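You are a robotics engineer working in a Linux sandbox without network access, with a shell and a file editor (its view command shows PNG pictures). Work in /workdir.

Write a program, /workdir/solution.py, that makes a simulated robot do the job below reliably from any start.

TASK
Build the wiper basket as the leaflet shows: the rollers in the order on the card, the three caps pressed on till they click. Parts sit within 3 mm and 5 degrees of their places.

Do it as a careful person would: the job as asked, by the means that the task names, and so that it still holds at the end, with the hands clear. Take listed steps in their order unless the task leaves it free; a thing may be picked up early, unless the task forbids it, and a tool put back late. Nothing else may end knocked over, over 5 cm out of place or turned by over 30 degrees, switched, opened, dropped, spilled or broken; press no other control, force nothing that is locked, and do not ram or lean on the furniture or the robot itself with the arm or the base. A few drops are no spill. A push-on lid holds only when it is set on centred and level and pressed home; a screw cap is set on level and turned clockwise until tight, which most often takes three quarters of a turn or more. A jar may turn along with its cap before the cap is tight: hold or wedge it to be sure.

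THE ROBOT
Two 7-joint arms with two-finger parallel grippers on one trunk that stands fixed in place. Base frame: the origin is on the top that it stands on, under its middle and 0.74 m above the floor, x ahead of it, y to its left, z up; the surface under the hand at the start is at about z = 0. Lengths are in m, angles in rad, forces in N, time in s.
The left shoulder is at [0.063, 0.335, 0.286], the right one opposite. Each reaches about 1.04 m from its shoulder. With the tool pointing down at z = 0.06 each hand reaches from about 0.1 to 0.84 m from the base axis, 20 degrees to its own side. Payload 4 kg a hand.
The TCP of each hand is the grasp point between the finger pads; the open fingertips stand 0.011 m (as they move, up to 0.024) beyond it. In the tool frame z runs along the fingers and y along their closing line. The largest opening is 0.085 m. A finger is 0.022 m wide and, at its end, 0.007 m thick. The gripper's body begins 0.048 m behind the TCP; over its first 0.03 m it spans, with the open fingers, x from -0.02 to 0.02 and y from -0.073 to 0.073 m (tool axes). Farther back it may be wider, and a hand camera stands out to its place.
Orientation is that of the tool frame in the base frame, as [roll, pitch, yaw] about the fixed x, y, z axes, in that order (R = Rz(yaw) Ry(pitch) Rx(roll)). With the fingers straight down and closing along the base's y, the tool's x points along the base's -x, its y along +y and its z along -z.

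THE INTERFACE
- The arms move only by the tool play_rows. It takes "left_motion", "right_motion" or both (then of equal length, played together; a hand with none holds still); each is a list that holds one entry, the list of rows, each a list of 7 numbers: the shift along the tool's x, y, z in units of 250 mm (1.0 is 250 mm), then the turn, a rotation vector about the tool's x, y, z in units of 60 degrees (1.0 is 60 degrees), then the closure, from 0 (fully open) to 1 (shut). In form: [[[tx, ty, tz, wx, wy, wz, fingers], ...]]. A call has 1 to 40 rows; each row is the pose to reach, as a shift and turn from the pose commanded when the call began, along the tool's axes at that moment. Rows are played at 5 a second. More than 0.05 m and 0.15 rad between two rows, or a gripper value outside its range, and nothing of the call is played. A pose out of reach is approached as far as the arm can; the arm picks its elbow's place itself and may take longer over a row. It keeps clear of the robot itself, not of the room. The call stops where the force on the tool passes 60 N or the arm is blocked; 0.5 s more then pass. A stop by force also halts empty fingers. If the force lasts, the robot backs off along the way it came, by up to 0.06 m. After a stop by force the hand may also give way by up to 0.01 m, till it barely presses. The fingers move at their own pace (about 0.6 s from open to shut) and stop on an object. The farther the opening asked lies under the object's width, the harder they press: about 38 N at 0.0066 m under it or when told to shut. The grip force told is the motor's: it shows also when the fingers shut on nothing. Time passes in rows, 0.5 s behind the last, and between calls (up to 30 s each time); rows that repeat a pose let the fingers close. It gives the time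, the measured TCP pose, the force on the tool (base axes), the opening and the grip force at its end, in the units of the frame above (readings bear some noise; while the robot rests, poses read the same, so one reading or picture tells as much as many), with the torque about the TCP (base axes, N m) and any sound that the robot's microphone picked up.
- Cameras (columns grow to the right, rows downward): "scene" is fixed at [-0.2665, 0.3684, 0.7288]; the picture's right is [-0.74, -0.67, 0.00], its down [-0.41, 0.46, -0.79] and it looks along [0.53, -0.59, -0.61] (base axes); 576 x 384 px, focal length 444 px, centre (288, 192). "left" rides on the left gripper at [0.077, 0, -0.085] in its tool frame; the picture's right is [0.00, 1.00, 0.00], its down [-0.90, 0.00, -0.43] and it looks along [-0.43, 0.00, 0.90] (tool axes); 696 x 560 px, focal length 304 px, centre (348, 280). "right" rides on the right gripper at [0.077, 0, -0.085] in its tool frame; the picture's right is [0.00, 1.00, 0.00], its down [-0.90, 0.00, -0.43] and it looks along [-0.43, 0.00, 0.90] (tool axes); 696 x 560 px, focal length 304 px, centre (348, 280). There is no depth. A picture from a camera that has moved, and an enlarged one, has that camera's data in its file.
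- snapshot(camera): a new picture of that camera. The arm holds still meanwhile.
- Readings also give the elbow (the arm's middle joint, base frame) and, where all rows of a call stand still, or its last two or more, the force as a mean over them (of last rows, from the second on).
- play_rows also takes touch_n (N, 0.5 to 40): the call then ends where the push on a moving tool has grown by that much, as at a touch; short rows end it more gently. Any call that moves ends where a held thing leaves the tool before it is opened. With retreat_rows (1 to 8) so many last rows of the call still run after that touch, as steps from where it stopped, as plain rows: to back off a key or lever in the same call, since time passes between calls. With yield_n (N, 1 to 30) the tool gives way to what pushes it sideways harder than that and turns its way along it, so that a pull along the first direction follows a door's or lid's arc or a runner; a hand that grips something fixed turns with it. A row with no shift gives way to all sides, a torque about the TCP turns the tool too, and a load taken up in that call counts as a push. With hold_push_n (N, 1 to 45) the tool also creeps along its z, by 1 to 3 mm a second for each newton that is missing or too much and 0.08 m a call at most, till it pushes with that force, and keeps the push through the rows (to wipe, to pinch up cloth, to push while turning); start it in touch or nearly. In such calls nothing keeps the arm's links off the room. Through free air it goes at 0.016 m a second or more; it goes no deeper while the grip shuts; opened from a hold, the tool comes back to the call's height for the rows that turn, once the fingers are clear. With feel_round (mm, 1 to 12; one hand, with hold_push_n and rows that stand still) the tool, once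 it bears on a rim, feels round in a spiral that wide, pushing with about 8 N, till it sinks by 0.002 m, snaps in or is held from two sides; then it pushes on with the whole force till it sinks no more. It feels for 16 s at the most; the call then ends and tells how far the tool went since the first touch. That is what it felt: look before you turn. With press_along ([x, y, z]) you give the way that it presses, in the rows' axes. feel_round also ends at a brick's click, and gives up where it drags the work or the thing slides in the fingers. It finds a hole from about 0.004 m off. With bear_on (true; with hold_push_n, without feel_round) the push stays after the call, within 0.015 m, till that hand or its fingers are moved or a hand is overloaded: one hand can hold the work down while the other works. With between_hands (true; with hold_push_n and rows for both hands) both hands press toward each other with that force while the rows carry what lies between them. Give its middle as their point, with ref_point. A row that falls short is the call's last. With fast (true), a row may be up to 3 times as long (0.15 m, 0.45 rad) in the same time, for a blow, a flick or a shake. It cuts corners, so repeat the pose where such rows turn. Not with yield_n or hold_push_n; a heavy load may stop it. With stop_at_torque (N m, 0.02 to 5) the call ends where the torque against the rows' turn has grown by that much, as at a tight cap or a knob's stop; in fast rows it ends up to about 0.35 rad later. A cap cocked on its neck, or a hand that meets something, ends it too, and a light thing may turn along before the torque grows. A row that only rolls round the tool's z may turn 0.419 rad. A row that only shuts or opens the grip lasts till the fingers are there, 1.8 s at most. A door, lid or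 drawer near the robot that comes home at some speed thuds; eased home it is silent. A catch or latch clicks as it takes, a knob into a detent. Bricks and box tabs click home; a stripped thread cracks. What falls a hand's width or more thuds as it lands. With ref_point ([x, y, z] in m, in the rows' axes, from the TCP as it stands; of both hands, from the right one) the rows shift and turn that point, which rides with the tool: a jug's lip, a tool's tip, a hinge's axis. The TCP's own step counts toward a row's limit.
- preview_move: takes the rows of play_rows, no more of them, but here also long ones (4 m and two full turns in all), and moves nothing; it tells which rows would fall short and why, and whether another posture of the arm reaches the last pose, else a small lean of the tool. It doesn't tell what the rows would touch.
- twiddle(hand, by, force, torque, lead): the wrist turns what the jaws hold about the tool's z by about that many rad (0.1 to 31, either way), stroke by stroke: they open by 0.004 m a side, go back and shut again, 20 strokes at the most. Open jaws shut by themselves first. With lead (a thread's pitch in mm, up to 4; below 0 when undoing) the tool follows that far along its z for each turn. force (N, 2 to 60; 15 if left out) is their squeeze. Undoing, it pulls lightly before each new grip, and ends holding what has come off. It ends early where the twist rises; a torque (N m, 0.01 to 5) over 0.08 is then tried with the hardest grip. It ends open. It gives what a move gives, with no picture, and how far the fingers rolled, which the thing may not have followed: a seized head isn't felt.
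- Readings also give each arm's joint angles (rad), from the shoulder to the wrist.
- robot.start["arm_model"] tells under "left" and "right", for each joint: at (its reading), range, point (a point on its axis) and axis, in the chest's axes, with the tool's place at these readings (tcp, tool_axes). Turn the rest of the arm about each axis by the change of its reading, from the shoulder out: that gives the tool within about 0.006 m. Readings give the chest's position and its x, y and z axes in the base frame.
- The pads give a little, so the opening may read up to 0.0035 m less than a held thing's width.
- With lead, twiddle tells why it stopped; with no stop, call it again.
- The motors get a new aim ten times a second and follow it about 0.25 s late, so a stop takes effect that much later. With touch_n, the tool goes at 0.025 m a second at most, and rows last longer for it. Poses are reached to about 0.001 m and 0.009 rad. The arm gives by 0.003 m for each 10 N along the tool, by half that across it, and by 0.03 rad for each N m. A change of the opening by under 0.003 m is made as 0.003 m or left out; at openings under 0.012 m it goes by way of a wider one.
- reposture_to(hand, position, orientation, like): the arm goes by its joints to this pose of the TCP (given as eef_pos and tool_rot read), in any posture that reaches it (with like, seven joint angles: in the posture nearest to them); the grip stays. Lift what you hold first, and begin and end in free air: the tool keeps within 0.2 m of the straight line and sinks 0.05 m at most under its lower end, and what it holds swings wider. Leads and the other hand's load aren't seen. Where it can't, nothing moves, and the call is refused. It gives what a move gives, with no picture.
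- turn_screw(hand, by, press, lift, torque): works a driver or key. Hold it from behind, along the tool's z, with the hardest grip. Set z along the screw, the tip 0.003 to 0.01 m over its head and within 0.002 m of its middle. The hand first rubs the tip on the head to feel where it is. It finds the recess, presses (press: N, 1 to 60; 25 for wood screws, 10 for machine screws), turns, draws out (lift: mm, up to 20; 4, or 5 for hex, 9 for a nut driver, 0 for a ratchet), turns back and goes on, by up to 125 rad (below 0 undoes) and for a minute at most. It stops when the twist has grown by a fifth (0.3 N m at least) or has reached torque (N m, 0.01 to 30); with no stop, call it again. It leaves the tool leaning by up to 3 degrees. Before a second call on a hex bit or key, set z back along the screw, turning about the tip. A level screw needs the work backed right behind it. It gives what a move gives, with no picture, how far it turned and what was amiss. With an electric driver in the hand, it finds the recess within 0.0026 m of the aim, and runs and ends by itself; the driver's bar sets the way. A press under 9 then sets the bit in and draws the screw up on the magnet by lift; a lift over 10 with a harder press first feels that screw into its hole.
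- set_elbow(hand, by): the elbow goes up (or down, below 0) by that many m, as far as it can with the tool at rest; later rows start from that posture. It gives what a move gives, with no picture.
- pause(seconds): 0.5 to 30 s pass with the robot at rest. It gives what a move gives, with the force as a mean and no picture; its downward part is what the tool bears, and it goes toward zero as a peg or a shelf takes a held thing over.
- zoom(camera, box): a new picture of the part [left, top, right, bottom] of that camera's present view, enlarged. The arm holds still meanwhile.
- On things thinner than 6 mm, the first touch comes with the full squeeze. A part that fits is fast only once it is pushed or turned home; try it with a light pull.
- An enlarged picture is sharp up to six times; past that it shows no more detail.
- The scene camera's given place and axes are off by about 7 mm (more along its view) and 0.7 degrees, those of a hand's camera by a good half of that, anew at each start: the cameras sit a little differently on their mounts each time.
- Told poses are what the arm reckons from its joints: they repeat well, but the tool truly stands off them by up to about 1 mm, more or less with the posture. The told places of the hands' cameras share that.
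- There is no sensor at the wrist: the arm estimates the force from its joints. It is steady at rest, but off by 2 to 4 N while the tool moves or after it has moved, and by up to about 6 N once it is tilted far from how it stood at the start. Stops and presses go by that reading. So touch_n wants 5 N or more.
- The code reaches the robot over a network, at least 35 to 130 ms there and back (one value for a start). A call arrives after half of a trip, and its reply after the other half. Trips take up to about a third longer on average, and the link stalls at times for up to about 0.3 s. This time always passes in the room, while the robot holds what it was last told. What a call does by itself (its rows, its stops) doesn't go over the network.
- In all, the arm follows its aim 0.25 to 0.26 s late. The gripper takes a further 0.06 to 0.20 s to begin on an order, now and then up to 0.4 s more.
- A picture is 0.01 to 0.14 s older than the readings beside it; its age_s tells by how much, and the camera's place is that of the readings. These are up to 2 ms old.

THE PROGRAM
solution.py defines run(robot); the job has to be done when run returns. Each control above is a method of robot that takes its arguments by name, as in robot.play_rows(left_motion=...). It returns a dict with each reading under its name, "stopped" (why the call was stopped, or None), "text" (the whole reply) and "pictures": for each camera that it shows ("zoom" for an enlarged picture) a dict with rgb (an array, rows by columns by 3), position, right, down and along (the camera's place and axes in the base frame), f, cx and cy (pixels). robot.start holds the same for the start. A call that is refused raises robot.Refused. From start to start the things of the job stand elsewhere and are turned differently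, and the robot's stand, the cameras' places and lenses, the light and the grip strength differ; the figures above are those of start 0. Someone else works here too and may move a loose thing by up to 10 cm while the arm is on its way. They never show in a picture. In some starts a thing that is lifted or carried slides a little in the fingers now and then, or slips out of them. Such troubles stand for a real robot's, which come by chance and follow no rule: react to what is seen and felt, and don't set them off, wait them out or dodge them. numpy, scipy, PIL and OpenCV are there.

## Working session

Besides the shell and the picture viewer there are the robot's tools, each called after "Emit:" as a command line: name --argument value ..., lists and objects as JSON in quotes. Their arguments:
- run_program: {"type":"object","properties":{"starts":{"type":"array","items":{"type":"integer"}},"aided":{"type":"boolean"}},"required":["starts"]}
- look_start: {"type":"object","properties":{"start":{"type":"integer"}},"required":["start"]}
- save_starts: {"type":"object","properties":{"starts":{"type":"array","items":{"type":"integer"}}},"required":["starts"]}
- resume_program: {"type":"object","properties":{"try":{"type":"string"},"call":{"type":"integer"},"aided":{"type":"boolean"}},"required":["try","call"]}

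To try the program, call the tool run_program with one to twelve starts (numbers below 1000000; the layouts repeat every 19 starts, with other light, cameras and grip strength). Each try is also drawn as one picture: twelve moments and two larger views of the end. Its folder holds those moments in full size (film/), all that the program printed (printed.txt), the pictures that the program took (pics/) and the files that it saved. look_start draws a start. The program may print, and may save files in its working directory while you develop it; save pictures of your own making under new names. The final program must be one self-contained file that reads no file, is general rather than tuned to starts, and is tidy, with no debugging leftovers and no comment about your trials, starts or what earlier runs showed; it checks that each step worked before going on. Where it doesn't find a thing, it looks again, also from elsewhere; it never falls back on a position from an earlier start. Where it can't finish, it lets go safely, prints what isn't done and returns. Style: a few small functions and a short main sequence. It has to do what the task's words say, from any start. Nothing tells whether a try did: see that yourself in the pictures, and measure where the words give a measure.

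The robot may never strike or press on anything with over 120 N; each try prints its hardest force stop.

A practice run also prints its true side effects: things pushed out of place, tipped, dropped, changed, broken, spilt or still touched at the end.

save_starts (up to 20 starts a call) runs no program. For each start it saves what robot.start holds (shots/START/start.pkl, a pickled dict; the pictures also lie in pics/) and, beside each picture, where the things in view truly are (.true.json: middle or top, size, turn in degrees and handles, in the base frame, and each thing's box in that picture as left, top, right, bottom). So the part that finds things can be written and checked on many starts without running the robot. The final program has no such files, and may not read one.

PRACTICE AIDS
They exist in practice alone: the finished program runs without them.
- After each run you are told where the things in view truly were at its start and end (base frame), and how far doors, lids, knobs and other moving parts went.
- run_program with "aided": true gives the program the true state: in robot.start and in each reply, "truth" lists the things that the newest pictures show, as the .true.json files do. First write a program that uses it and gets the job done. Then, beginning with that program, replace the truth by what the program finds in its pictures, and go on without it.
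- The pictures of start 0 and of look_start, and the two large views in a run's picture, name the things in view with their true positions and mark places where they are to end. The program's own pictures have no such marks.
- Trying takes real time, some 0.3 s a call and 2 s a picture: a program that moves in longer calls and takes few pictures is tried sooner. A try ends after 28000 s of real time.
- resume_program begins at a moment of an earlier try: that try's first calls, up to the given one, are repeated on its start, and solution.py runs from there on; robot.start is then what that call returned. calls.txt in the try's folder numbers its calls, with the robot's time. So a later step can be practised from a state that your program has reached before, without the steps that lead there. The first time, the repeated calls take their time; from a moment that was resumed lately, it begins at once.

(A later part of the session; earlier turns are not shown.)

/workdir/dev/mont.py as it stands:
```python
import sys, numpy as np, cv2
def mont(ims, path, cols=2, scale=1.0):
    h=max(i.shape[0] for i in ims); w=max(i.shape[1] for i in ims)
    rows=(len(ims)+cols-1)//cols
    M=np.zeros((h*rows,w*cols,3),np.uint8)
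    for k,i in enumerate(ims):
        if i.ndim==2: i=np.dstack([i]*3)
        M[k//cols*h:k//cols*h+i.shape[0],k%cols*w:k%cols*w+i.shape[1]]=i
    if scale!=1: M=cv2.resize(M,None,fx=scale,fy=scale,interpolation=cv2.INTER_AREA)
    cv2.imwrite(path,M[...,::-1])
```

```bash
cd /workdir/dev; cat src/c_view.py src/d_arm.py
```

```text
# ---------------------------------------------------------------- pictures

def edge_field(rgb, blur=0.7):
    """Per pixel the edge's strength (0 to 1) times the cosine and sine of twice its normal's angle."""
    smooth = cv2.GaussianBlur(rgb, (0, 0), blur)
    gx, gy = cv2.Scharr(smooth, -1, 1, 0) / 32, cv2.Scharr(smooth, -1, 0, 1) / 32
    field = np.dstack([(gx * gx - gy * gy).mean(2), (2 * gx * gy).mean(2)])
    size = np.sqrt(norm(field, axis=2, keepdims=True)) + 1e-3
    return field / (size * (size + 8))


def sample(image, pixels):
    flat = pixels.reshape(-1, pixels.shape[-2], 2).astype(np.float32)
    return cv2.remap(image, flat, None, cv2.INTER_LINEAR).reshape(pixels.shape[:-1] + image.shape[2:])


class View:
    """A picture together with the pose of its camera."""

    def __init__(self, picture, correction=np.eye(4)):
        self.rgb = picture['rgb'].astype(np.float32)
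        self.told = pose(picture['position'])
        self.told[:3, :3] = np.array([picture[axis] for axis in ('right', 'down', 'along')]).T
        self.camera = self.told @ correction
        self.f, self.centre = picture['f'], np.array([picture['cx'], picture['cy']]) - 0.5
        self.clear = np.ones(self.rgb.shape[:2], np.float32)

    def project(self, points):
        local = (points - place(self.camera)) @ self.camera[:3, :3]
        return self.f * local[..., :2] / np.maximum(local[..., 2:], 1e-3) + self.centre

    def at_height(self, pixels, z):
        rays = np.c_[(pixels - self.centre) / self.f, np.ones(len(pixels))] @ self.camera[:3, :3].T
        return place(self.camera) + rays * (z - self.camera[2, 3]) / np.minimum(rays[:, 2:], -1e-3)

    def hide(self, corners):
        """Marks what a convex body covers."""
        hull = cv2.convexHull(self.project(corners.reshape(-1, 3)).round().astype(np.int32))
        cv2.fillConvexPoly(self.clear, hull, 0)

    def shows(self, points):
        return sample(self.clear, self.project(points))

    def colours(self, points):
        return sample(self.rgb, self.project(points))

    @cached_property
    def edges(self):
        return edge_field(self.rgb)

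    @cached_property
    def bare(self):
        """Where the picture shows the bare green table."""
        red, green, blue = np.moveaxis(cv2.GaussianBlur(self.rgb, (0, 0), 1), -1, 0)
        excess = (2 * green - red - blue) / (green + 20)
        usual = np.median(np.append(excess[excess > 0.07], 0.15))
        return cv2.erode((excess > 0.55 * usual) * self.clear, np.ones((3, 3)))

    def match(self, outline, poses):
        """How well the unhidden outline lies on the picture's edges (-1 to 1), for each pose."""
        pixels, ahead = (self.project(carry(poses, outline[:, k])) for k in (0, 1))
        dx, dy = np.moveaxis(ahead - pixels, -1, 0)
        edge, weight = sample(self.edges, pixels), sample(self.clear, pixels)
        agreement = (edge[..., 0] * (dy * dy - dx * dx) - edge[..., 1] * 2 * dx * dy) / (dx * dx + dy * dy + 1e-18)
        return (agreement * weight).sum(-1) / np.maximum(weight.sum(-1), 0.35 * len(outline))

    def fit(self, outline, guess, shift, depth=0.0, yaw=0.0, tilt=0.0, rounds=16):
        """The best pose near the guess, and its match. The arguments tell how unsure the guess is."""
        middle = carry(guess, outline[:, 0]).mean(0)
        ray = middle - place(self.camera)
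        axes = np.array([[shift, 0, 0], [0, shift, 0], depth * ray / norm(ray)])

        def moved(x):
            return pose(middle + x[..., :3] @ axes, x[..., 3:] * [tilt, tilt, yaw]) @ pose(-middle) @ guess

        random, mean = np.random.default_rng(0), np.zeros(6)
        trials = random.normal(size=(2000, 6))
        for _ in range(rounds):
            merit = self.match(outline, moved(trials)) - 0.002 * (trials ** 2).sum(1)
            best = trials[np.argsort(merit)[-25:]]
            spread = (best - mean).T @ (best - mean) / len(best)
            mean = best.mean(0)
            trials = random.multivariate_normal(mean, spread, 250)
        return moved(mean), float(self.match(outline, moved(mean)))


    def search(self, kind, centre, reach):
        """What may be parts of a kind within reach of a place."""
        step, z = 0.0007 + kind.rims[0] / 50, kind.rests + kind.height
        span = np.arange(-reach - kind.rims[0], reach + kind.rims[0], step)
        grid = np.stack(np.broadcast_arrays(centre[0] + span, centre[1] + span[:, None], z), -1)
        shown = self.shows(grid)
        edges = edge_field(self.colours(grid)) * cv2.erode(shown, np.ones((5, 5)))[..., None]
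        half = int(max(kind.rims) / step) + 3
        x, y = np.meshgrid(*[np.arange(-half, half + 1)] * 2)
        bands = [np.exp(-0.5 * (np.hypot(x, y) - r / step) ** 2) for r in kind.rims]
        band, angle = sum(b / b.sum() for b in bands) / len(bands), 2 * np.arctan2(y, x)
        votes = sum(cv2.filter2D(edges[..., k], -1, band * wave(angle)) for k, wave in enumerate((np.cos, np.sin)))
        peaks = np.argwhere((votes == cv2.dilate(votes, np.ones((15, 15)))) & (votes > 0.08))
        for row, column in sorted(peaks, key=lambda peak: -votes[tuple(peak)])[:30]:
            yaws = np.zeros(1) if kind.details is None else radians(np.arange(-180, 180, 2))
            poses = spun(yaws, grid[row, column] - [0, 0, kind.height])
            matches = self.match(kind.outline, poses)
            if kind.details is None:
                yield Part(kind, poses[0], matches[0])
            elif matches.max() > 0.3:
                yield Part(kind, *self.fit(kind.outline, poses[matches.argmax()], 0.002, 0.008, 0.03))

# ---------------------------------------------------------------- arms

class Chain:
    """The kinematics of one arm, for many postures at once."""

    def __init__(self, start, side):
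        model, chest = start['arm_model'][side], pose(start['chest position'])
        chest[:3, :3] = np.array(start['chest axes']).T
        self.rest, (self.low, self.high) = np.array(model['at']), np.array(model['range']).T
        self.points, self.axes = carry(chest, np.array(model['point'])), np.array(model['axis']) @ chest[:3, :3].T
        self.tool = pose(model['tcp'])
        self.tool[:3, :3] = np.array(model['tool_axes']).T
        self.tool = chest @ self.tool
        self.foot, self.shoulder = self.points[0] * [1, 1, 0], self.points[1]

    def forward(self, q):
        """The tool's pose, and each joint's point and axis."""
        T, points, axes = pose(np.zeros((len(q), 3))), [], []
        for angle, point, axis in zip((q - self.rest).T, self.points, self.axes):
            points.append(T[:, :3, :3] @ point + place(T))
            axes.append(T[:, :3, :3] @ axis)
            T = T @ pose(point, np.outer(angle, axis)) @ pose(-point)
        return T @ self.tool, np.stack(points, 1), np.stack(axes, 1)

    def crowding(self, q):
        """How far each joint is into the last half radian of its range."""
        return np.maximum(q - self.high + 0.5, 0) + np.minimum(q - self.low - 0.5, 0)

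    def inverse(self, goals, q, steps=25, ease=0.0):
        """Postures near q that reach the goals, and whether they do. Ease draws them off the joints' ends."""
        for step in range(steps):
            T, points, axes = self.forward(q)
            error = np.c_[place(goals) - place(T), 0.3 * rotvec_of(goals @ inv(T))]
            Jt = np.concatenate([np.cross(axes, place(T)[:, None] - points), 0.3 * axes], 2)
            wish = -ease * (step < steps - 8) * (3 * self.crowding(q) + q * [0, 0, 1, 0, 0, 0, 0])
            left = error - np.einsum('nji,nj->ni', Jt, wish)
            change = wish + (Jt @ np.linalg.solve(Jt.swapaxes(1, 2) @ Jt + 1e-4 * np.eye(6), left[..., None]))[..., 0]
            change /= np.maximum(1, abs(change).max(1, keepdims=True) / 0.3)
            q = np.clip(q + change, self.low + 0.06, self.high - 0.06)
        return q, norm(error, axis=1) < 1e-3

    def solve(self, goals):
        """Elbow-up postures for the goals, and whether they reach them."""
        reach = place(goals) - 0.31 * goals[:, :3, 2] - self.shoulder
        q = np.tile([0, 0.6, 0, 1.5, 0, 0, 0.0], (len(goals), 1))
        q[:, 0] = np.arctan2(reach[:, 1], reach[:, 0]) * self.axes[0, 2]
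        T, _, axes = self.forward(q)
        wrist = np.stack([np.cross(axes[:, 5], axes[:, 4]), axes[:, 5], axes[:, 4]], 2)
        q[:, 4:] = Rotation.from_matrix(wrist.swapaxes(1, 2) @ (goals @ inv(T))[:, :3, :3] @ wrist).as_euler('ZYZ')
        return self.inverse(goals, q, 45, ease=0.15)

    def awkwardness(self, q):
        straight = np.maximum(0.6 - q[:, 5], 0)
        return 12 * (self.crowding(q) ** 2).sum(1) + 2 * q[:, 2] ** 2 + 0.2 * q[:, 4] ** 2 + 20 * straight ** 2


class Arm:
    """One arm with its gripper and camera."""

    def __init__(self, robot, side):
        self.robot, self.side, self.chain = robot, side, Chain(robot.start, side)
        self.correction = np.eye(4)      # from the camera's told pose to its true one
        self.closure, self.heard = 0.0, ''
        self.read(robot.start)
        self.mount = inv(self.tool) @ View(robot.start['pictures'][side]).told

    def read(self, reply, aim=None):
        """Takes in the readings. The commanded pose is the aim where that was reached, else the measured one."""
        turn = Rotation.from_euler('xyz', reply[self.side + '_tool_rot'])
        self.tool = self.commanded = pose(reply[self.side + '_eef_pos'], turn.as_rotvec())
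        self.joints = np.array(reply[self.side + '_joint angles'])
        self.opening = reply[self.side + '_opening']
        self.force = np.array(reply[self.side + '_wrist_force'])
        self.heard += str(reply.get('heard') or '')
        if aim is not None and not reply['stopped'] and norm(place(aim) - place(self.tool)) < 0.002:
            self.commanded = between(aim, self.tool, 0.25)
        return reply['stopped']

    def rows(self, poses):
        change = inv(self.commanded) @ poses
        rows = np.c_[place(change) / 0.25, rotvec_of(change) / (pi / 3), np.full(len(poses), self.closure)]
        return {self.side + '_motion': [rows.tolist()]}

    def play(self, *goals, **options):
        """Goes through the goals in straight lines. Returns why it stopped short, if it did."""
        path = [self.commanded]
        for goal in goals:
            change = inv(path[-1]) @ goal
            count = 1 + int(max(norm(place(change)) / 0.04, norm(rotvec_of(change)) / 0.115))
            path += list(between(path[-1], goal, np.linspace(0, 1, count + 1)[1:, None]))
        for first in range(1, len(path), 20):
            poses = np.array(path[first:first + 20])
            if stopped := self.read(self.robot.play_rows(**self.rows(poses), **options), poses[-1]):
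                return stopped

    def move(self, *goals):
        if stopped := self.play(*goals):
            raise Trouble(stopped)
        if norm(place(self.tool) - place(goals[-1])) > 0.01:
            raise Trouble(f'the {self.side} arm fell short')

    def push(self, force, **options):
        """Presses straight down on what the hand touches."""
        if 'feel_round' in options:
            options['press_along'] = (-self.commanded[2, :3]).tolist()
        self.play(self.commanded, hold_push_n=force, **options)

    def can_move(self, *goals):
        return 'fall short' not in self.robot.preview_move(**self.rows(np.array(goals)))['text']

    def grip(self, opening, wait=True):
        """Sets the opening, at once or along with the next move."""
        self.closure = float(np.clip(1 - opening / FULL_OPENING, 0, 1))
        if wait:
            self.play(self.commanded)

    def above(self, T):
        """The pose at travel height over T, moved off the arm's own column."""
        out = (place(T) - self.chain.foot) * [1, 1, 0]
        shift = out * np.maximum(0, 0.25 / norm(out, axis=-1, keepdims=True) - 1)
        shift[..., 2] = np.maximum(0, TRAVEL_HEIGHT - T[..., 2, 3])
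        return pose(shift) @ T

    def rise(self):
        if self.tool[2, 3] < TRAVEL_HEIGHT - 0.01:
            self.move(lifted(self.commanded), self.above(self.commanded))

    def travel(self, posture):
        """Goes to a posture along the joints' direct way, lifted clear of the card and the leaflet."""
        self.rise()
        count = 1 + int(abs(posture - self.joints).max() / 0.4)
        path = self.chain.forward(np.linspace(self.joints, posture, count + 1)[1:])[0]
        path[:-1, 2, 3] = np.maximum(path[:-1, 2, 3], TRAVEL_HEIGHT + 0.04)
        self.move(*path)
        note('drift', (self.joints - posture).round(2))
        if abs(posture - self.joints).max() > 0.3:
            with suppress(self.robot.Refused):
                self.read(self.robot.reposture_to(
                    hand=self.side, position=place(path[-1]).tolist(), like=posture.tolist(),
                    orientation=Rotation.from_matrix(path[-1][:3, :3]).as_euler('xyz').tolist()), path[-1])

    def park(self):
        """Turns the arm out to its own side."""
        out = np.sign(self.chain.foot[1]) * self.chain.axes[0, 2] * 1.35
        self.travel(np.array([out, 0.05, 0, 1.45, 0, 1.6, self.joints[6].clip(-2.5, 2.5)]))

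    def view(self, picture=None):
        view = View(picture or self.robot.snapshot(camera=self.side)['pictures'][self.side], self.correction)
        for block in hand_blocks(self.opening)[:5]:
            view.hide(carry(self.tool, block))
        return view
```

```bash
cd /workdir/dev; cat src/e_bench.py src/f_look.py
```

```text
# ---------------------------------------------------------------- the bench

class Bench:
    """What is known of the table, and where a hand has room on it."""

    def __init__(self):
        self.base = None
        self.sheets = np.inf             # the x at which the card and the leaflet begin
        self.views, self.loose, self.built = [], [], []

    def posts(self, spare):
        """Upright cylinders (x, y, radius, top) round all that is in a hand's way."""
        posts = [(0, 0, 0.09, 1.0), (0.063, 0.335, 0.055, 0.36), (0.063, -0.335, 0.055, 0.36)]
        if self.base is not None:
            posts += [(x, y, 0.004, ROD_TOP) for x, y, _ in carry(self.base, polar(ROD_CIRCLE, THIRDS))]
            posts += [(x, y, 0.012, 0.028) for x, y, _ in carry(self.base, polar(0.063, THIRDS + pi))]
            posts += [(*place(self.base)[:2], 0.077, FIRST_SEAT)]
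        posts += [post for part in self.loose + self.built for post in part.posts()]
        return np.array([post for post in posts if spare is None or norm(post[:2] - place(spare)[:2]) > 0.008])

    def hazard(self, points, spare=None):
        """A cost for each set of hand points: for nearing known things, and for leaving the room seen to be free."""
        points = points.astype(np.float32)
        x, y, z = np.moveaxis(points, -1, 0)
        room = np.full(len(points), 1.0)
        for px, py, radius, top in self.posts(spare):
            room = np.minimum(room, np.maximum(np.hypot(x - px, y - py) - radius, z - top).min(1))
        cost = 6 * np.clip(1 - room / 0.015, 0, 3) ** 2 + 30 * (room < 0.001)
        foot = np.stack([x + 0.015 - z * np.tan(CARD_LEAN), y, 0 * z], -1)
        in_sheets = (foot[..., 0] > self.sheets) * (z < 0.29) * self.unseen(foot)
        low = (0.01 * (z < 0.13) + 0.04 * (z < 0.05) + 0.1 * (z < 0.015)) * self.unseen(points)
        return cost + (0.05 * in_sheets + low).sum(1)

    def unseen(self, points):
        """1 for the points behind which no view has shown the bare table."""
        return 1 - np.max([sample(view.bare, view.project(points)) for view in self.views], 0) if self.views else 0

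    def notice(self, view, centre, reach, kinds=(RING, SPIDER, WHITE, BLACK, CAP)):
        """Takes note of the loose parts that a view shows."""
        for kind in kinds:
            for part in view.search(kind, centre, reach):
                if 0.085 < part.gap(self.base) < 0.6 and looks_right(view, part):
                    self.loose = [old for old in self.loose if old.kind is not kind or old.gap(part.pose) > 0.015]
                    self.loose.append(part)
        wide = [part for part in self.loose if part.kind in (RING, SPIDER)]
        self.loose = [part for part in self.loose
                      if part.kind not in (WHITE, BLACK) or all(part.gap(other.pose) > 0.06 for other in wide)]


def looks_right(view, part):
    """Whether a part's outline and colour agree with the picture."""
    kind = part.kind
    if kind.details is not None:
        return part.match > 0.45
    core, face, rim, beside = (view.colours(carry(part.pose, polar(radius, AROUND, kind.height)))
                               for radius in (0.002, 0.0065, 0.008, 0.017))
    if kind is CAP:
        blue = np.percentile(np.r_[face, rim] @ [-1, 0, 1], 70)
        return part.match > 0.55 and blue > 30 + max(0, np.median(beside @ [-1, 0, 1])) and core.mean() > 0.8 * face.mean()
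    red, green, blue = np.median(rim, 0)
    grey = abs(2 * green - red - blue) < 30 and abs(red - blue) < 45
    return part.match > 0.5 and grey and (green > 208) == (kind is WHITE)


def plans(arm, bench, goals, opening=FULL_OPENING, spare=None):
    """Ways to come down on one of the tool poses, the best first: (cost, index of the pose, posture above it)."""
    tops, lows, points = arm.above(goals), lifted(goals), hand_points(opening)
    path = [(tops + lows) / 2, lows, goals]
    postures, works = arm.chain.solve(tops)
    q, strain = postures, arm.chain.awkwardness(postures)
    for stage in path:
        q, reached = arm.chain.inverse(stage, q, 10)
        works, strain = works & reached, np.maximum(strain, arm.chain.awkwardness(q))
    hazard = np.max([bench.hazard(carry(stage, points), spare) for stage in path[::2]], 0)
    cost = strain + hazard + 0.5 * abs(postures - arm.joints).max(1)
    return [(cost[k], k, postures[k]) for k in np.argsort(cost) if works[k]]


# ---------------------------------------------------------------- looking

def go_above(arm, bench, goals, opening=FULL_OPENING, spare=None):
    """Travels to above the best of the tool poses and returns its index."""
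    for cost, index, posture in plans(arm, bench, goals, opening, spare)[:4]:
        note('plan', cost, index, posture)
        arm.travel(posture)
        if goals[index][2, 3] >= TRAVEL_HEIGHT or arm.can_move(lifted(goals[index]), goals[index]):
            return index
    raise Trouble('out of reach')


def look(arm, bench, target, lean, distance, yaws=AROUND):
    """A view from about that distance, with the target in its middle."""
    tools = spun(yaws) @ leaning(radians(lean))
    cameras = tools @ arm.mount
    go_above(arm, bench, arm.above(pose(target - place(cameras) - distance * cameras[:, :3, 2]) @ tools))
    return arm.view()


def base_in(view, centre, reach):
    found = max(view.search(BASE, centre, reach), key=lambda part: part.match, default=None)
    return found.pose if found and found.match > 0.45 else None


def find_base(arms, bench):
    for arm in arms:
        if (base := base_in(arm.view(arm.robot.start['pictures'][arm.side]), place(arm.tool), 0.5)) is not None:
            return base
    for arm in arms:
        arm.park()
    for arm in arms:
        for share in (0.3, 1.3):
            target = arm.chain.foot * share + [0.25, 0, 0]
            if (base := base_in(look(arm, bench, target, 13, 0.46), target, 0.4)) is not None:
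                return base
        arm.park()
    raise Trouble('the base is nowhere to be seen')


def dot_order(colours):
    """The indices of the red, the yellow and the green one among three colours."""
    likeness = colours @ np.array([[1, -1, 0], [0.5, 0.5, -1], [-1, 1, 0]]).T
    return max(permutations(range(3)), key=lambda order: likeness[order, range(3)].sum())


def calibrate(arm, bench):
    """Measures the base and the camera's true mounting from several sides. Returns the rods: red, yellow, green."""
    sights = []
    for heading, lean, aside in ((-75, 40, 0.05), (-45, 13, -0.05), (0, 13, 0.06), (0, 40, -0.06),
                                 (45, 13, 0.05), (75, 40, -0.05)):
        try:
            target = place(bench.base) + polar(aside, radians(heading + 90), 0.05)
            view = look(arm, bench, target, lean, 0.33, radians(heading + np.arange(-20, 21, 10)))
        except Trouble:
            continue
        if (base := base_in(view, place(bench.base), 0.04)) is not None:
            base, match = view.fit(BASE.outline, base, 0.001, 0.003, 0.01, 0.015, rounds=30)
            note('base', place(base), rotvec_of(base), match)
            sights.append((view, view.project(carry(base, BASE.outline[:, 0]))))
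    if len(sights) < 4:
        raise Trouble('the base could not be measured')

    def misfit(x):
        arm.correction, bench.base = pose(x[:3], x[3:6]), spun(x[6], [*x[7:], 0])
        for view, _ in sights:
            view.camera = view.told @ arm.correction
        return np.ravel([view.project(carry(bench.base, BASE.outline[:, 0])) - pixels for view, pixels in sights])

    guess = np.r_[np.zeros(6), yaw_of(bench.base), place(bench.base)[:2]]
    x = least_squares(misfit, guess, loss='soft_l1', f_scale=0.3, x_scale=0.001).x
    note('calibration', x, misfit(x).reshape(len(sights), -1).std(1))
    bench.views += [view for view, _ in sights]
    dots = carry(bench.base, polar(0.066, THIRDS, 0.0135))
    order = dot_order(np.median([view.colours(dots) for view, _ in sights], 0))
    return [bench.base @ pose(polar(ROD_CIRCLE, THIRDS[k])) for k in order]


def card_in(view):
    """The card's pose, found from its yellow dot."""
    red, green, blue = np.moveaxis(cv2.GaussianBlur(view.rgb, (0, 0), 1), -1, 0)
    _, _, sizes, middles = cv2.connectedComponentsWithStats((np.minimum(red, green) - blue > 60).astype(np.uint8))
    spots = view.at_height(middles[1:][sizes[1:, cv2.CC_STAT_AREA] > 30], SHEET[2, 3]) * [1, 1, 0]
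    for spot in spots[:20]:
        poses = (spun(radians(np.arange(-60, 61, 2)), spot)[:, None] @ pose(np.outer(COLUMNS, [0, 1, 0]))).reshape(-1, 4, 4)
        matches = view.match(CARD, poses)
        if matches.max() > 0.3:
            card, match = view.fit(CARD, poses[matches.argmax()], 0.003, 0.006, 0.03, 0.02)
            note('card', place(card), yaw_of(card), match)
            if match > 0.5:
                return card


def read_card(arm, bench):
    """The rollers from the bottom up for the red, the yellow and the green rod."""
    card = next((card for view in bench.views[::-1] if (card := card_in(view)) is not None), None)
    heights = np.array([0, 0.039, 0.098, 0.139, 0.199])
    cells = carry(SHEET, np.stack(np.broadcast_arrays(heights, COLUMNS[:, None], 0), -1))
    for aside in (-0.25, 0.0, 0.25, -0.5, 0.5):
        target = place(bench.base) + [0.25, aside, 0.1] if card is None else place(card @ pose([0.06, aside / 5, 0.1]))
        view = look(arm, bench, target, 40, 0.35, radians(np.arange(-45, 46, 15)))
        if (card := card_in(view)) is None or view.shows(carry(card, cells)).min() < 1:
            continue
        colours = view.colours(carry(card, cells))
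        tiers = colours[dot_order(colours[:, 0]), 1:].mean(2).reshape(3, 2, 2)
        note('cells', tiers.ravel().round())
        if (tiers.min(2) < 0.6 * tiers.max(2)).all():
            bench.sheets = min(carry(card, np.array([[-0.016, 0.1, 0], [-0.016, -0.1, 0]]))[:, 0])
            return np.where(tiers < tiers.mean(2, keepdims=True), BLACK, WHITE).reshape(3, 4)
    raise Trouble('the card could not be read')


def survey(arm, bench, offset, yaws=AROUND):
    """Looks down on a place beside the base and takes note of what lies there."""
    view = look(arm, bench, place(bench.base) + [*offset, 0], 13, 0.46, yaws)
    bench.views.append(view)
    bench.notice(view, place(view.camera), 0.3)
    note('loose', ' '.join('%s(%.0f,%.0f)%.2f' % (p.kind.name[0], *(1000 * place(p.pose)[:2]), p.match) for p in bench.loose))


def nearest_loose(arm, bench, kind):
    """A loose part of that kind; the table is searched if none is known."""
    for offset in [(x, y) for x in (-0.05, -0.2, 0.1) for y in (0, -0.25, 0.25, -0.5)] + [None]:
        known = [part for part in bench.loose if part.kind is kind]
        if known:
            return min(known, key=lambda part: part.gap(bench.base))
        if offset:
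            with suppress(Trouble):
                survey(arm, bench, offset)
    raise Trouble(f'no {kind.name} is to be seen')
```

```bash
cd /workdir/dev; cat src/g_job.py wrap.py util.py tv.py
```

```text
# ---------------------------------------------------------------- handling

def confirm(arm, bench, part, close):
    """Measures a loose part anew. If it is gone, it is forgotten and looked for nearby."""
    view, kind = arm.view(), part.kind
    turned = kind.details is not None
    part.pose, part.match = view.fit(kind.outline, part.pose, 0.0015 if close else 0.003, 0.003 * turned, 0.03 * turned)
    note('confirm', kind.name, close, place(part.pose), yaw_of(part.pose), part.match)
    if not (part.match > 0.45 if close else looks_right(view, part)):
        bench.loose.remove(part)
        bench.notice(view, place(part.pose), 0.15)
        raise Trouble(f'the {kind.name} is not where it was')


def holds(arm, kind):
    return arm.closure == 1 and abs(arm.opening - kind.width + 0.0005) < 0.003


def pick(arm, bench, kind):
    """Picks up a part of that kind and returns its pose in the tool frame."""
    arm.grip(FULL_OPENING, wait=False)
    part, gape = nearest_loose(arm, bench, kind), kind.width + (0.006 if kind is RING else 0.011)
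    grasp = kind.grasps[go_above(arm, bench, part.pose @ kind.grasps, gape, part.pose)]
    confirm(arm, bench, part, close=False)
    arm.grip(gape, wait=False)
    arm.move(lifted(part.pose @ grasp))
    confirm(arm, bench, part, close=True)
    arm.move(raised(part.pose @ grasp, 0.03))
    if arm.play(part.pose @ grasp, touch_n=10):
        raise Trouble(f'something is in the way of the {kind.name}')
    arm.grip(0)
    note('gripped', arm.opening, arm.force)
    if not holds(arm, kind):
        arm.grip(gape)
        raise Trouble(f'the fingers missed the {kind.name}')
    bench.loose.remove(part)
    return inv(arm.tool) @ part.pose


def aim(arm, bench, kind, hold, entry):
    """Hovers beside the rods and sees both the part and them. Returns the hold and the entry as measured."""
    goal = raised(entry, 0.012) @ inv(hold)
    back = goal[:3, 0] * [1, 1, 0]
    arm.move(pose(-0.025 * back / norm(back)) @ goal)
    view, turned = arm.view(), kind.details is not None
    outline = (kind.outline if turned else np.concatenate([circle(0.007, 0.017), circle(0.009, 0.015)]) if kind is CAP
               else np.concatenate([kind.outline, circle(0.00455, 0.001)]))
    held, match = view.fit(outline, arm.tool @ hold, 0.001, 0.002, 0.02 * turned, 0.02 * (kind is not CAP), rounds=25)
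    base, seen = view.fit(np.concatenate([BASE.outline, ROD_TIPS, ROD_TIPS]), bench.base, 0.0006)
    change = inv(arm.tool @ hold) @ held
    note('aim', match, (1000 * place(change)).round(1), np.degrees(rotvec_of(change)).round(1), 'base', seen, (1000 * (place(base) - place(bench.base)))[:2].round(2), arm.opening)
    return inv(arm.tool) @ held, base @ inv(bench.base) @ entry


def put(arm, bench, kind, hold, seat):
    """Threads the held part onto its rod or rods, lowers it to its seat and lets go."""
    seats = seat @ spun(AROUND if kind.details is None else THIRDS)
    short = max(0, 0.058 - (seat @ inv(hold) @ pose([0, 0, PINCH]))[2, 3])
    short *= short > 0.004
    arm.rise()
    seat = seats[go_above(arm, bench, raised(seats, short) @ inv(hold), kind.width + 0.008, seat)]
    hold, entry = aim(arm, bench, kind, hold, raised(seat, ROD_TOP - seat[2, 3]))
    lowest = raised(entry, seat[2, 3] - ROD_TOP + (short or -0.006)) @ inv(hold)
    arm.move(raised(entry, 0.004) @ inv(hold))
    touched = arm.play(lowest, touch_n=12)
    left = (arm.tool @ hold)[2, 3] - seat[2, 3]
    note('lowered', (1000 * (place(arm.tool @ hold) - place(seat))).round(1), short, bool(touched))
    if holds(arm, kind) and left > short + 0.005:
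        arm.push(10, feel_round=3)
        note('felt', (1000 * (place(arm.tool @ hold) - place(seat))).round(1))
        touched = arm.play(pose((place(arm.tool) - place(lowest)) * [1, 1, 0]) @ lowest, touch_n=15)
        left = (arm.tool @ hold)[2, 3] - seat[2, 3]
        note('lowered', (1000 * (place(arm.tool @ hold) - place(seat))).round(1), short, bool(touched))
    if left > short + 0.005:
        raise Trouble(f'the {kind.name} did not go down to its seat')
    arm.grip(kind.width + 0.008)
    arm.rise()
    view = arm.view()
    found, match = view.fit(kind.outline, seat, 0.0007)
    note('seated', match, (1000 * (place(found) - place(seat))).round(1))
    bench.built.append(Part(kind, seat))


def press(arm, bench, seat):
    """Presses a cap home with the closed fingertips."""
    goals = raised(seat, CAP.height) @ spun(AROUND, [0, 0, 0.0245 - PINCH]) @ leaning(0)
    arm.grip(0, wait=False)
    goal = goals[go_above(arm, bench, goals, 0.0, seat)]
    arm.move(raised(goal, 0.01))
    arm.play(raised(goal, -0.006), touch_n=6)
    for force in (25, 45):
        arm.push(force)
        note('press', force, (1000 * (place(arm.tool) - place(goal))).round(1), arm.force, arm.heard)
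        if 'snap' in arm.heard:
            break
    arm.rise()


def mount(arm, bench, kind, seat):
    """Brings one part to its seat, and tries again after a mishap."""
    hold, arm.heard = None, ''
    for _ in range(6):
        try:
            if not holds(arm, kind):
                hold = pick(arm, bench, kind)
            return put(arm, bench, kind, hold, seat)
        except Trouble as trouble:
            note('TROUBLE', str(trouble)[:100])
            if str(trouble).startswith('no '):
                raise
            with suppress(Trouble):
                arm.rise()
            if 'left the tool' in str(trouble):
                arm.grip(FULL_OPENING)
                arm.view()
    raise Trouble(f'the {kind.name} could not be put in place')


def steps(rods, order, base):
    """The parts and their seats, in the leaflet's order."""
    def tier(first, foot):
        for level in (0, 1):
            for rod, rollers in zip(rods, order):
                yield rollers[first + level], raised(rod, foot + level * rollers[first].height)

    return [*tier(0, FIRST_SEAT), (RING, raised(base, 0.080)), *tier(2, 0.086), (SPIDER, raised(base, 0.146)),
            *((CAP, raised(rod, 0.152)) for rod in rods)]


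def run(robot):
    arms, bench = [Arm(robot, side) for side in ('left', 'right')], Bench()
    bench.base = find_base(arms, bench)
    arm, idle = sorted(arms, key=lambda arm: norm(arm.chain.foot - place(bench.base)))
    idle.park()
    rods = calibrate(arm, bench)
    for aside in (0.27, 0, -0.3):
        survey(arm, bench, (-0.08, aside), radians(np.arange(-30, 31, 15)))
    order = read_card(arm, bench)
    note([[k.name[0] for k in r] for r in order], [place(r).round(3) for r in rods])
    for kind, seat in steps(rods, order, bench.base):
        mount(arm, bench, kind, seat)
        if kind is CAP:
            press(arm, bench, seat)
    arm.park()
    note('DONE')

import pickle as _pk, time as _tm, traceback as _tb
class _Log:
    def __init__(s, robot):
        s._r, s.start, s.Refused, s.log = robot, robot.start, robot.Refused, []
        s.log.append(('start', {}, s._strip(robot.start), 0))
    def _strip(s, r):
        r = dict(r)
        if r.get('pictures'):
            r['pictures'] = {k: {**p, 'rgb': cv2.imencode('.png', p['rgb'])[1].tobytes()} for k, p in r['pictures'].items()}
        return r
    def __getattr__(s, name):
        def call(**kw):
            t = _tm.time()
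            try: r = getattr(s._r, name)(**kw)
            except s.Refused as e:
                s.log.append((name, kw, str(e), _tm.time() - t)); note('refused', name, e); raise
            s.log.append((name, kw, s._strip(r), _tm.time() - t))
            if r.get('stopped') or r.get('heard'): note('  EVENT', name, r.get('t'), r.get('heard', ''), str(r.get('stopped'))[:100])
            return r
        return call
_run = run
def run(robot):
    global _ROBOT
    _ROBOT = r = _Log(robot); t = _tm.time()
    try: _run(r)
    except Exception as e: note(_tb.format_exc()); print('EXC', repr(e)[:100])
    _pk.dump(r.log, open('log.pkl', 'wb'))
    open('notes.txt', 'w').write('\n'.join(_NOTES) + '\n')
    print('troubles', sum('TROUBLE' in n for n in _NOTES), 'real', round(_tm.time() - t), 'in calls', round(sum(l[3] for l in r.log)), 'pics', sum(l[0] in ('snapshot', 'zoom') for l in r.log))
_NOTES = []
def note(*a):
    _NOTES.append(' '.join(map(str, [f'[{len(_ROBOT.log) - 1}]', *[np.round(x, 4) if isinstance(x, (np.ndarray, float, np.floating)) else x for x in a]])))
np.set_printoptions(suppress=True, linewidth=200)
import pickle, glob, cv2, numpy as np
from mont import mont
def load(path):
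    log = pickle.load(open(path + '/log.pkl', 'rb'))
    for name, kw, r, t in log:
        if isinstance(r, dict) and r.get('pictures'):
            for p in r['pictures'].values():
                p['rgb'] = cv2.imdecode(np.frombuffer(p['rgb'], np.uint8), cv2.IMREAD_COLOR)
    return log
import json
def pic(path):
    p = json.load(open(path + '.json')); p['rgb'] = cv2.imread(path + '.png')[..., ::-1].copy(); return p
def lib(*names):
    return ''.join(open(f).read() for f in sorted(glob.glob('/workdir/dev/src/*.py')) if not names or f.split('/')[-1][0] in names)
def truth(layout):
    out = []
    for f in glob.glob(f'/workdir/shots/{layout}/pics/*.true.json'):
        for t in json.load(open(f))['things']:
            if not any(t['name'] == o['name'] and t['centre'] == o['centre'] for o in out): out.append(t)
    return out
def scatter(sets, title, w=420, h=340):
    im = np.full((h, w, 3), 255, np.uint8); P = np.concatenate([np.c_[x, y] for x, y, c in sets]); lo, hi = P.min(0), P.max(0)
    for t in np.linspace(0, 1, 6):
        v = lo + t * (hi - lo); x, y = int(45 + t * (w - 60)), int(h - 25 - t * (h - 50))
        cv2.line(im, (x, 25), (x, h - 25), (225,) * 3); cv2.line(im, (45, y), (w - 15, y), (225,) * 3)
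        cv2.putText(im, '%.3g' % v[0], (x - 14, h - 8), 0, .38, (0, 0, 0)); cv2.putText(im, '%.3g' % v[1], (2, y + 4), 0, .38, (0, 0, 0))
    for x, y, c in sets:
        for p in (np.c_[x, y] - lo) / (hi - lo): cv2.circle(im, (int(45 + p[0] * (w - 60)), int(h - 25 - p[1] * (h - 50))), 2, c, -1)
    cv2.putText(im, title, (50, 15), 0, .5, (0, 0, 0)); return im
from util import *
exec(lib())
import time
np.set_printoptions(suppress=True, linewidth=200, precision=3)
names={'white roller':'long white roller','black roller':'short black roller','cap':'blue retaining cap','middle ring':'middle ring','spider':'drive spider'}
def views(run):
    log=load(run); out=[]; last={}
    for n,k,r,t in log:
        if isinstance(r,dict) and 'left_eef_pos' in r: last=r
        if n=='snapshot' and k['camera']!='scene':
            s=k['camera']; v=View(r['pictures'][s])
            T=pose(last[s+'_eef_pos'],Rotation.from_euler('xyz',last[s+'_tool_rot']).as_rotvec())
            for b in hand_blocks(last[s+'_opening'])[:5]: v.hide(carry(T,b))
            v.tool=T; out.append(v)
    return out
def draw(v,outline,T,im,c=(255,0,0),k=1):
    for p in v.project(carry(T,outline[:,0])): cv2.circle(im,tuple(np.round((p+0.5)*k-0.5).astype(int)),0 if k<2 else 1,c,-1)
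if __name__=='__main__':
  for L in range(10):
    vs=views(f'../runs/006_start{19+L}'); row=[]
    for v in vs:
        t=time.time()
        f=v.search(BASE,[0.3,v.tool[1,3]],0.4,4)
        f=sorted(f,key=lambda x:-x[1])
        if not f: row.append('none'); continue
        T,m=v.fit(BASE.outline,f[0][0],0.003,0.008,0.03,0.01)
        row.append('(%.3f %.3f %.3f y%4.0f m%.2f>%.2f n%.2f)'%(*place(T),np.degrees(yaw_of(T)),f[0][1],m,f[1][1] if len(f)>1 else 0))
    print(L,' '.join(row),'%.1f'%(time.time()-t))

def state(log,i,s):
    r=next(e[2] for e in log[i::-1] if isinstance(e[2],dict) and s+'_eef_pos' in e[2])
    return pose(r[s+'_eef_pos'],Rotation.from_euler('xyz',r[s+'_tool_rot']).as_rotvec()), r
def view_at(log,i,corr=np.eye(4)):
    n,k,r,t=log[i]; s=k['camera']; v=View(list(r['pictures'].values())[0],corr); v.tool,v.r=state(log,i,s)
    for b in hand_blocks(v.r[s+'_opening'])[:5]: v.hide(carry(v.tool,b))
    return v
def crop(v,point,half,size=300):
    c=v.project(np.array(point)); return cv2.resize(cv2.getRectSubPix(v.rgb,(2*half,2*half),tuple(map(float,c))),(size,size),interpolation=cv2.INTER_CUBIC).clip(0,255).astype(np.uint8)
```

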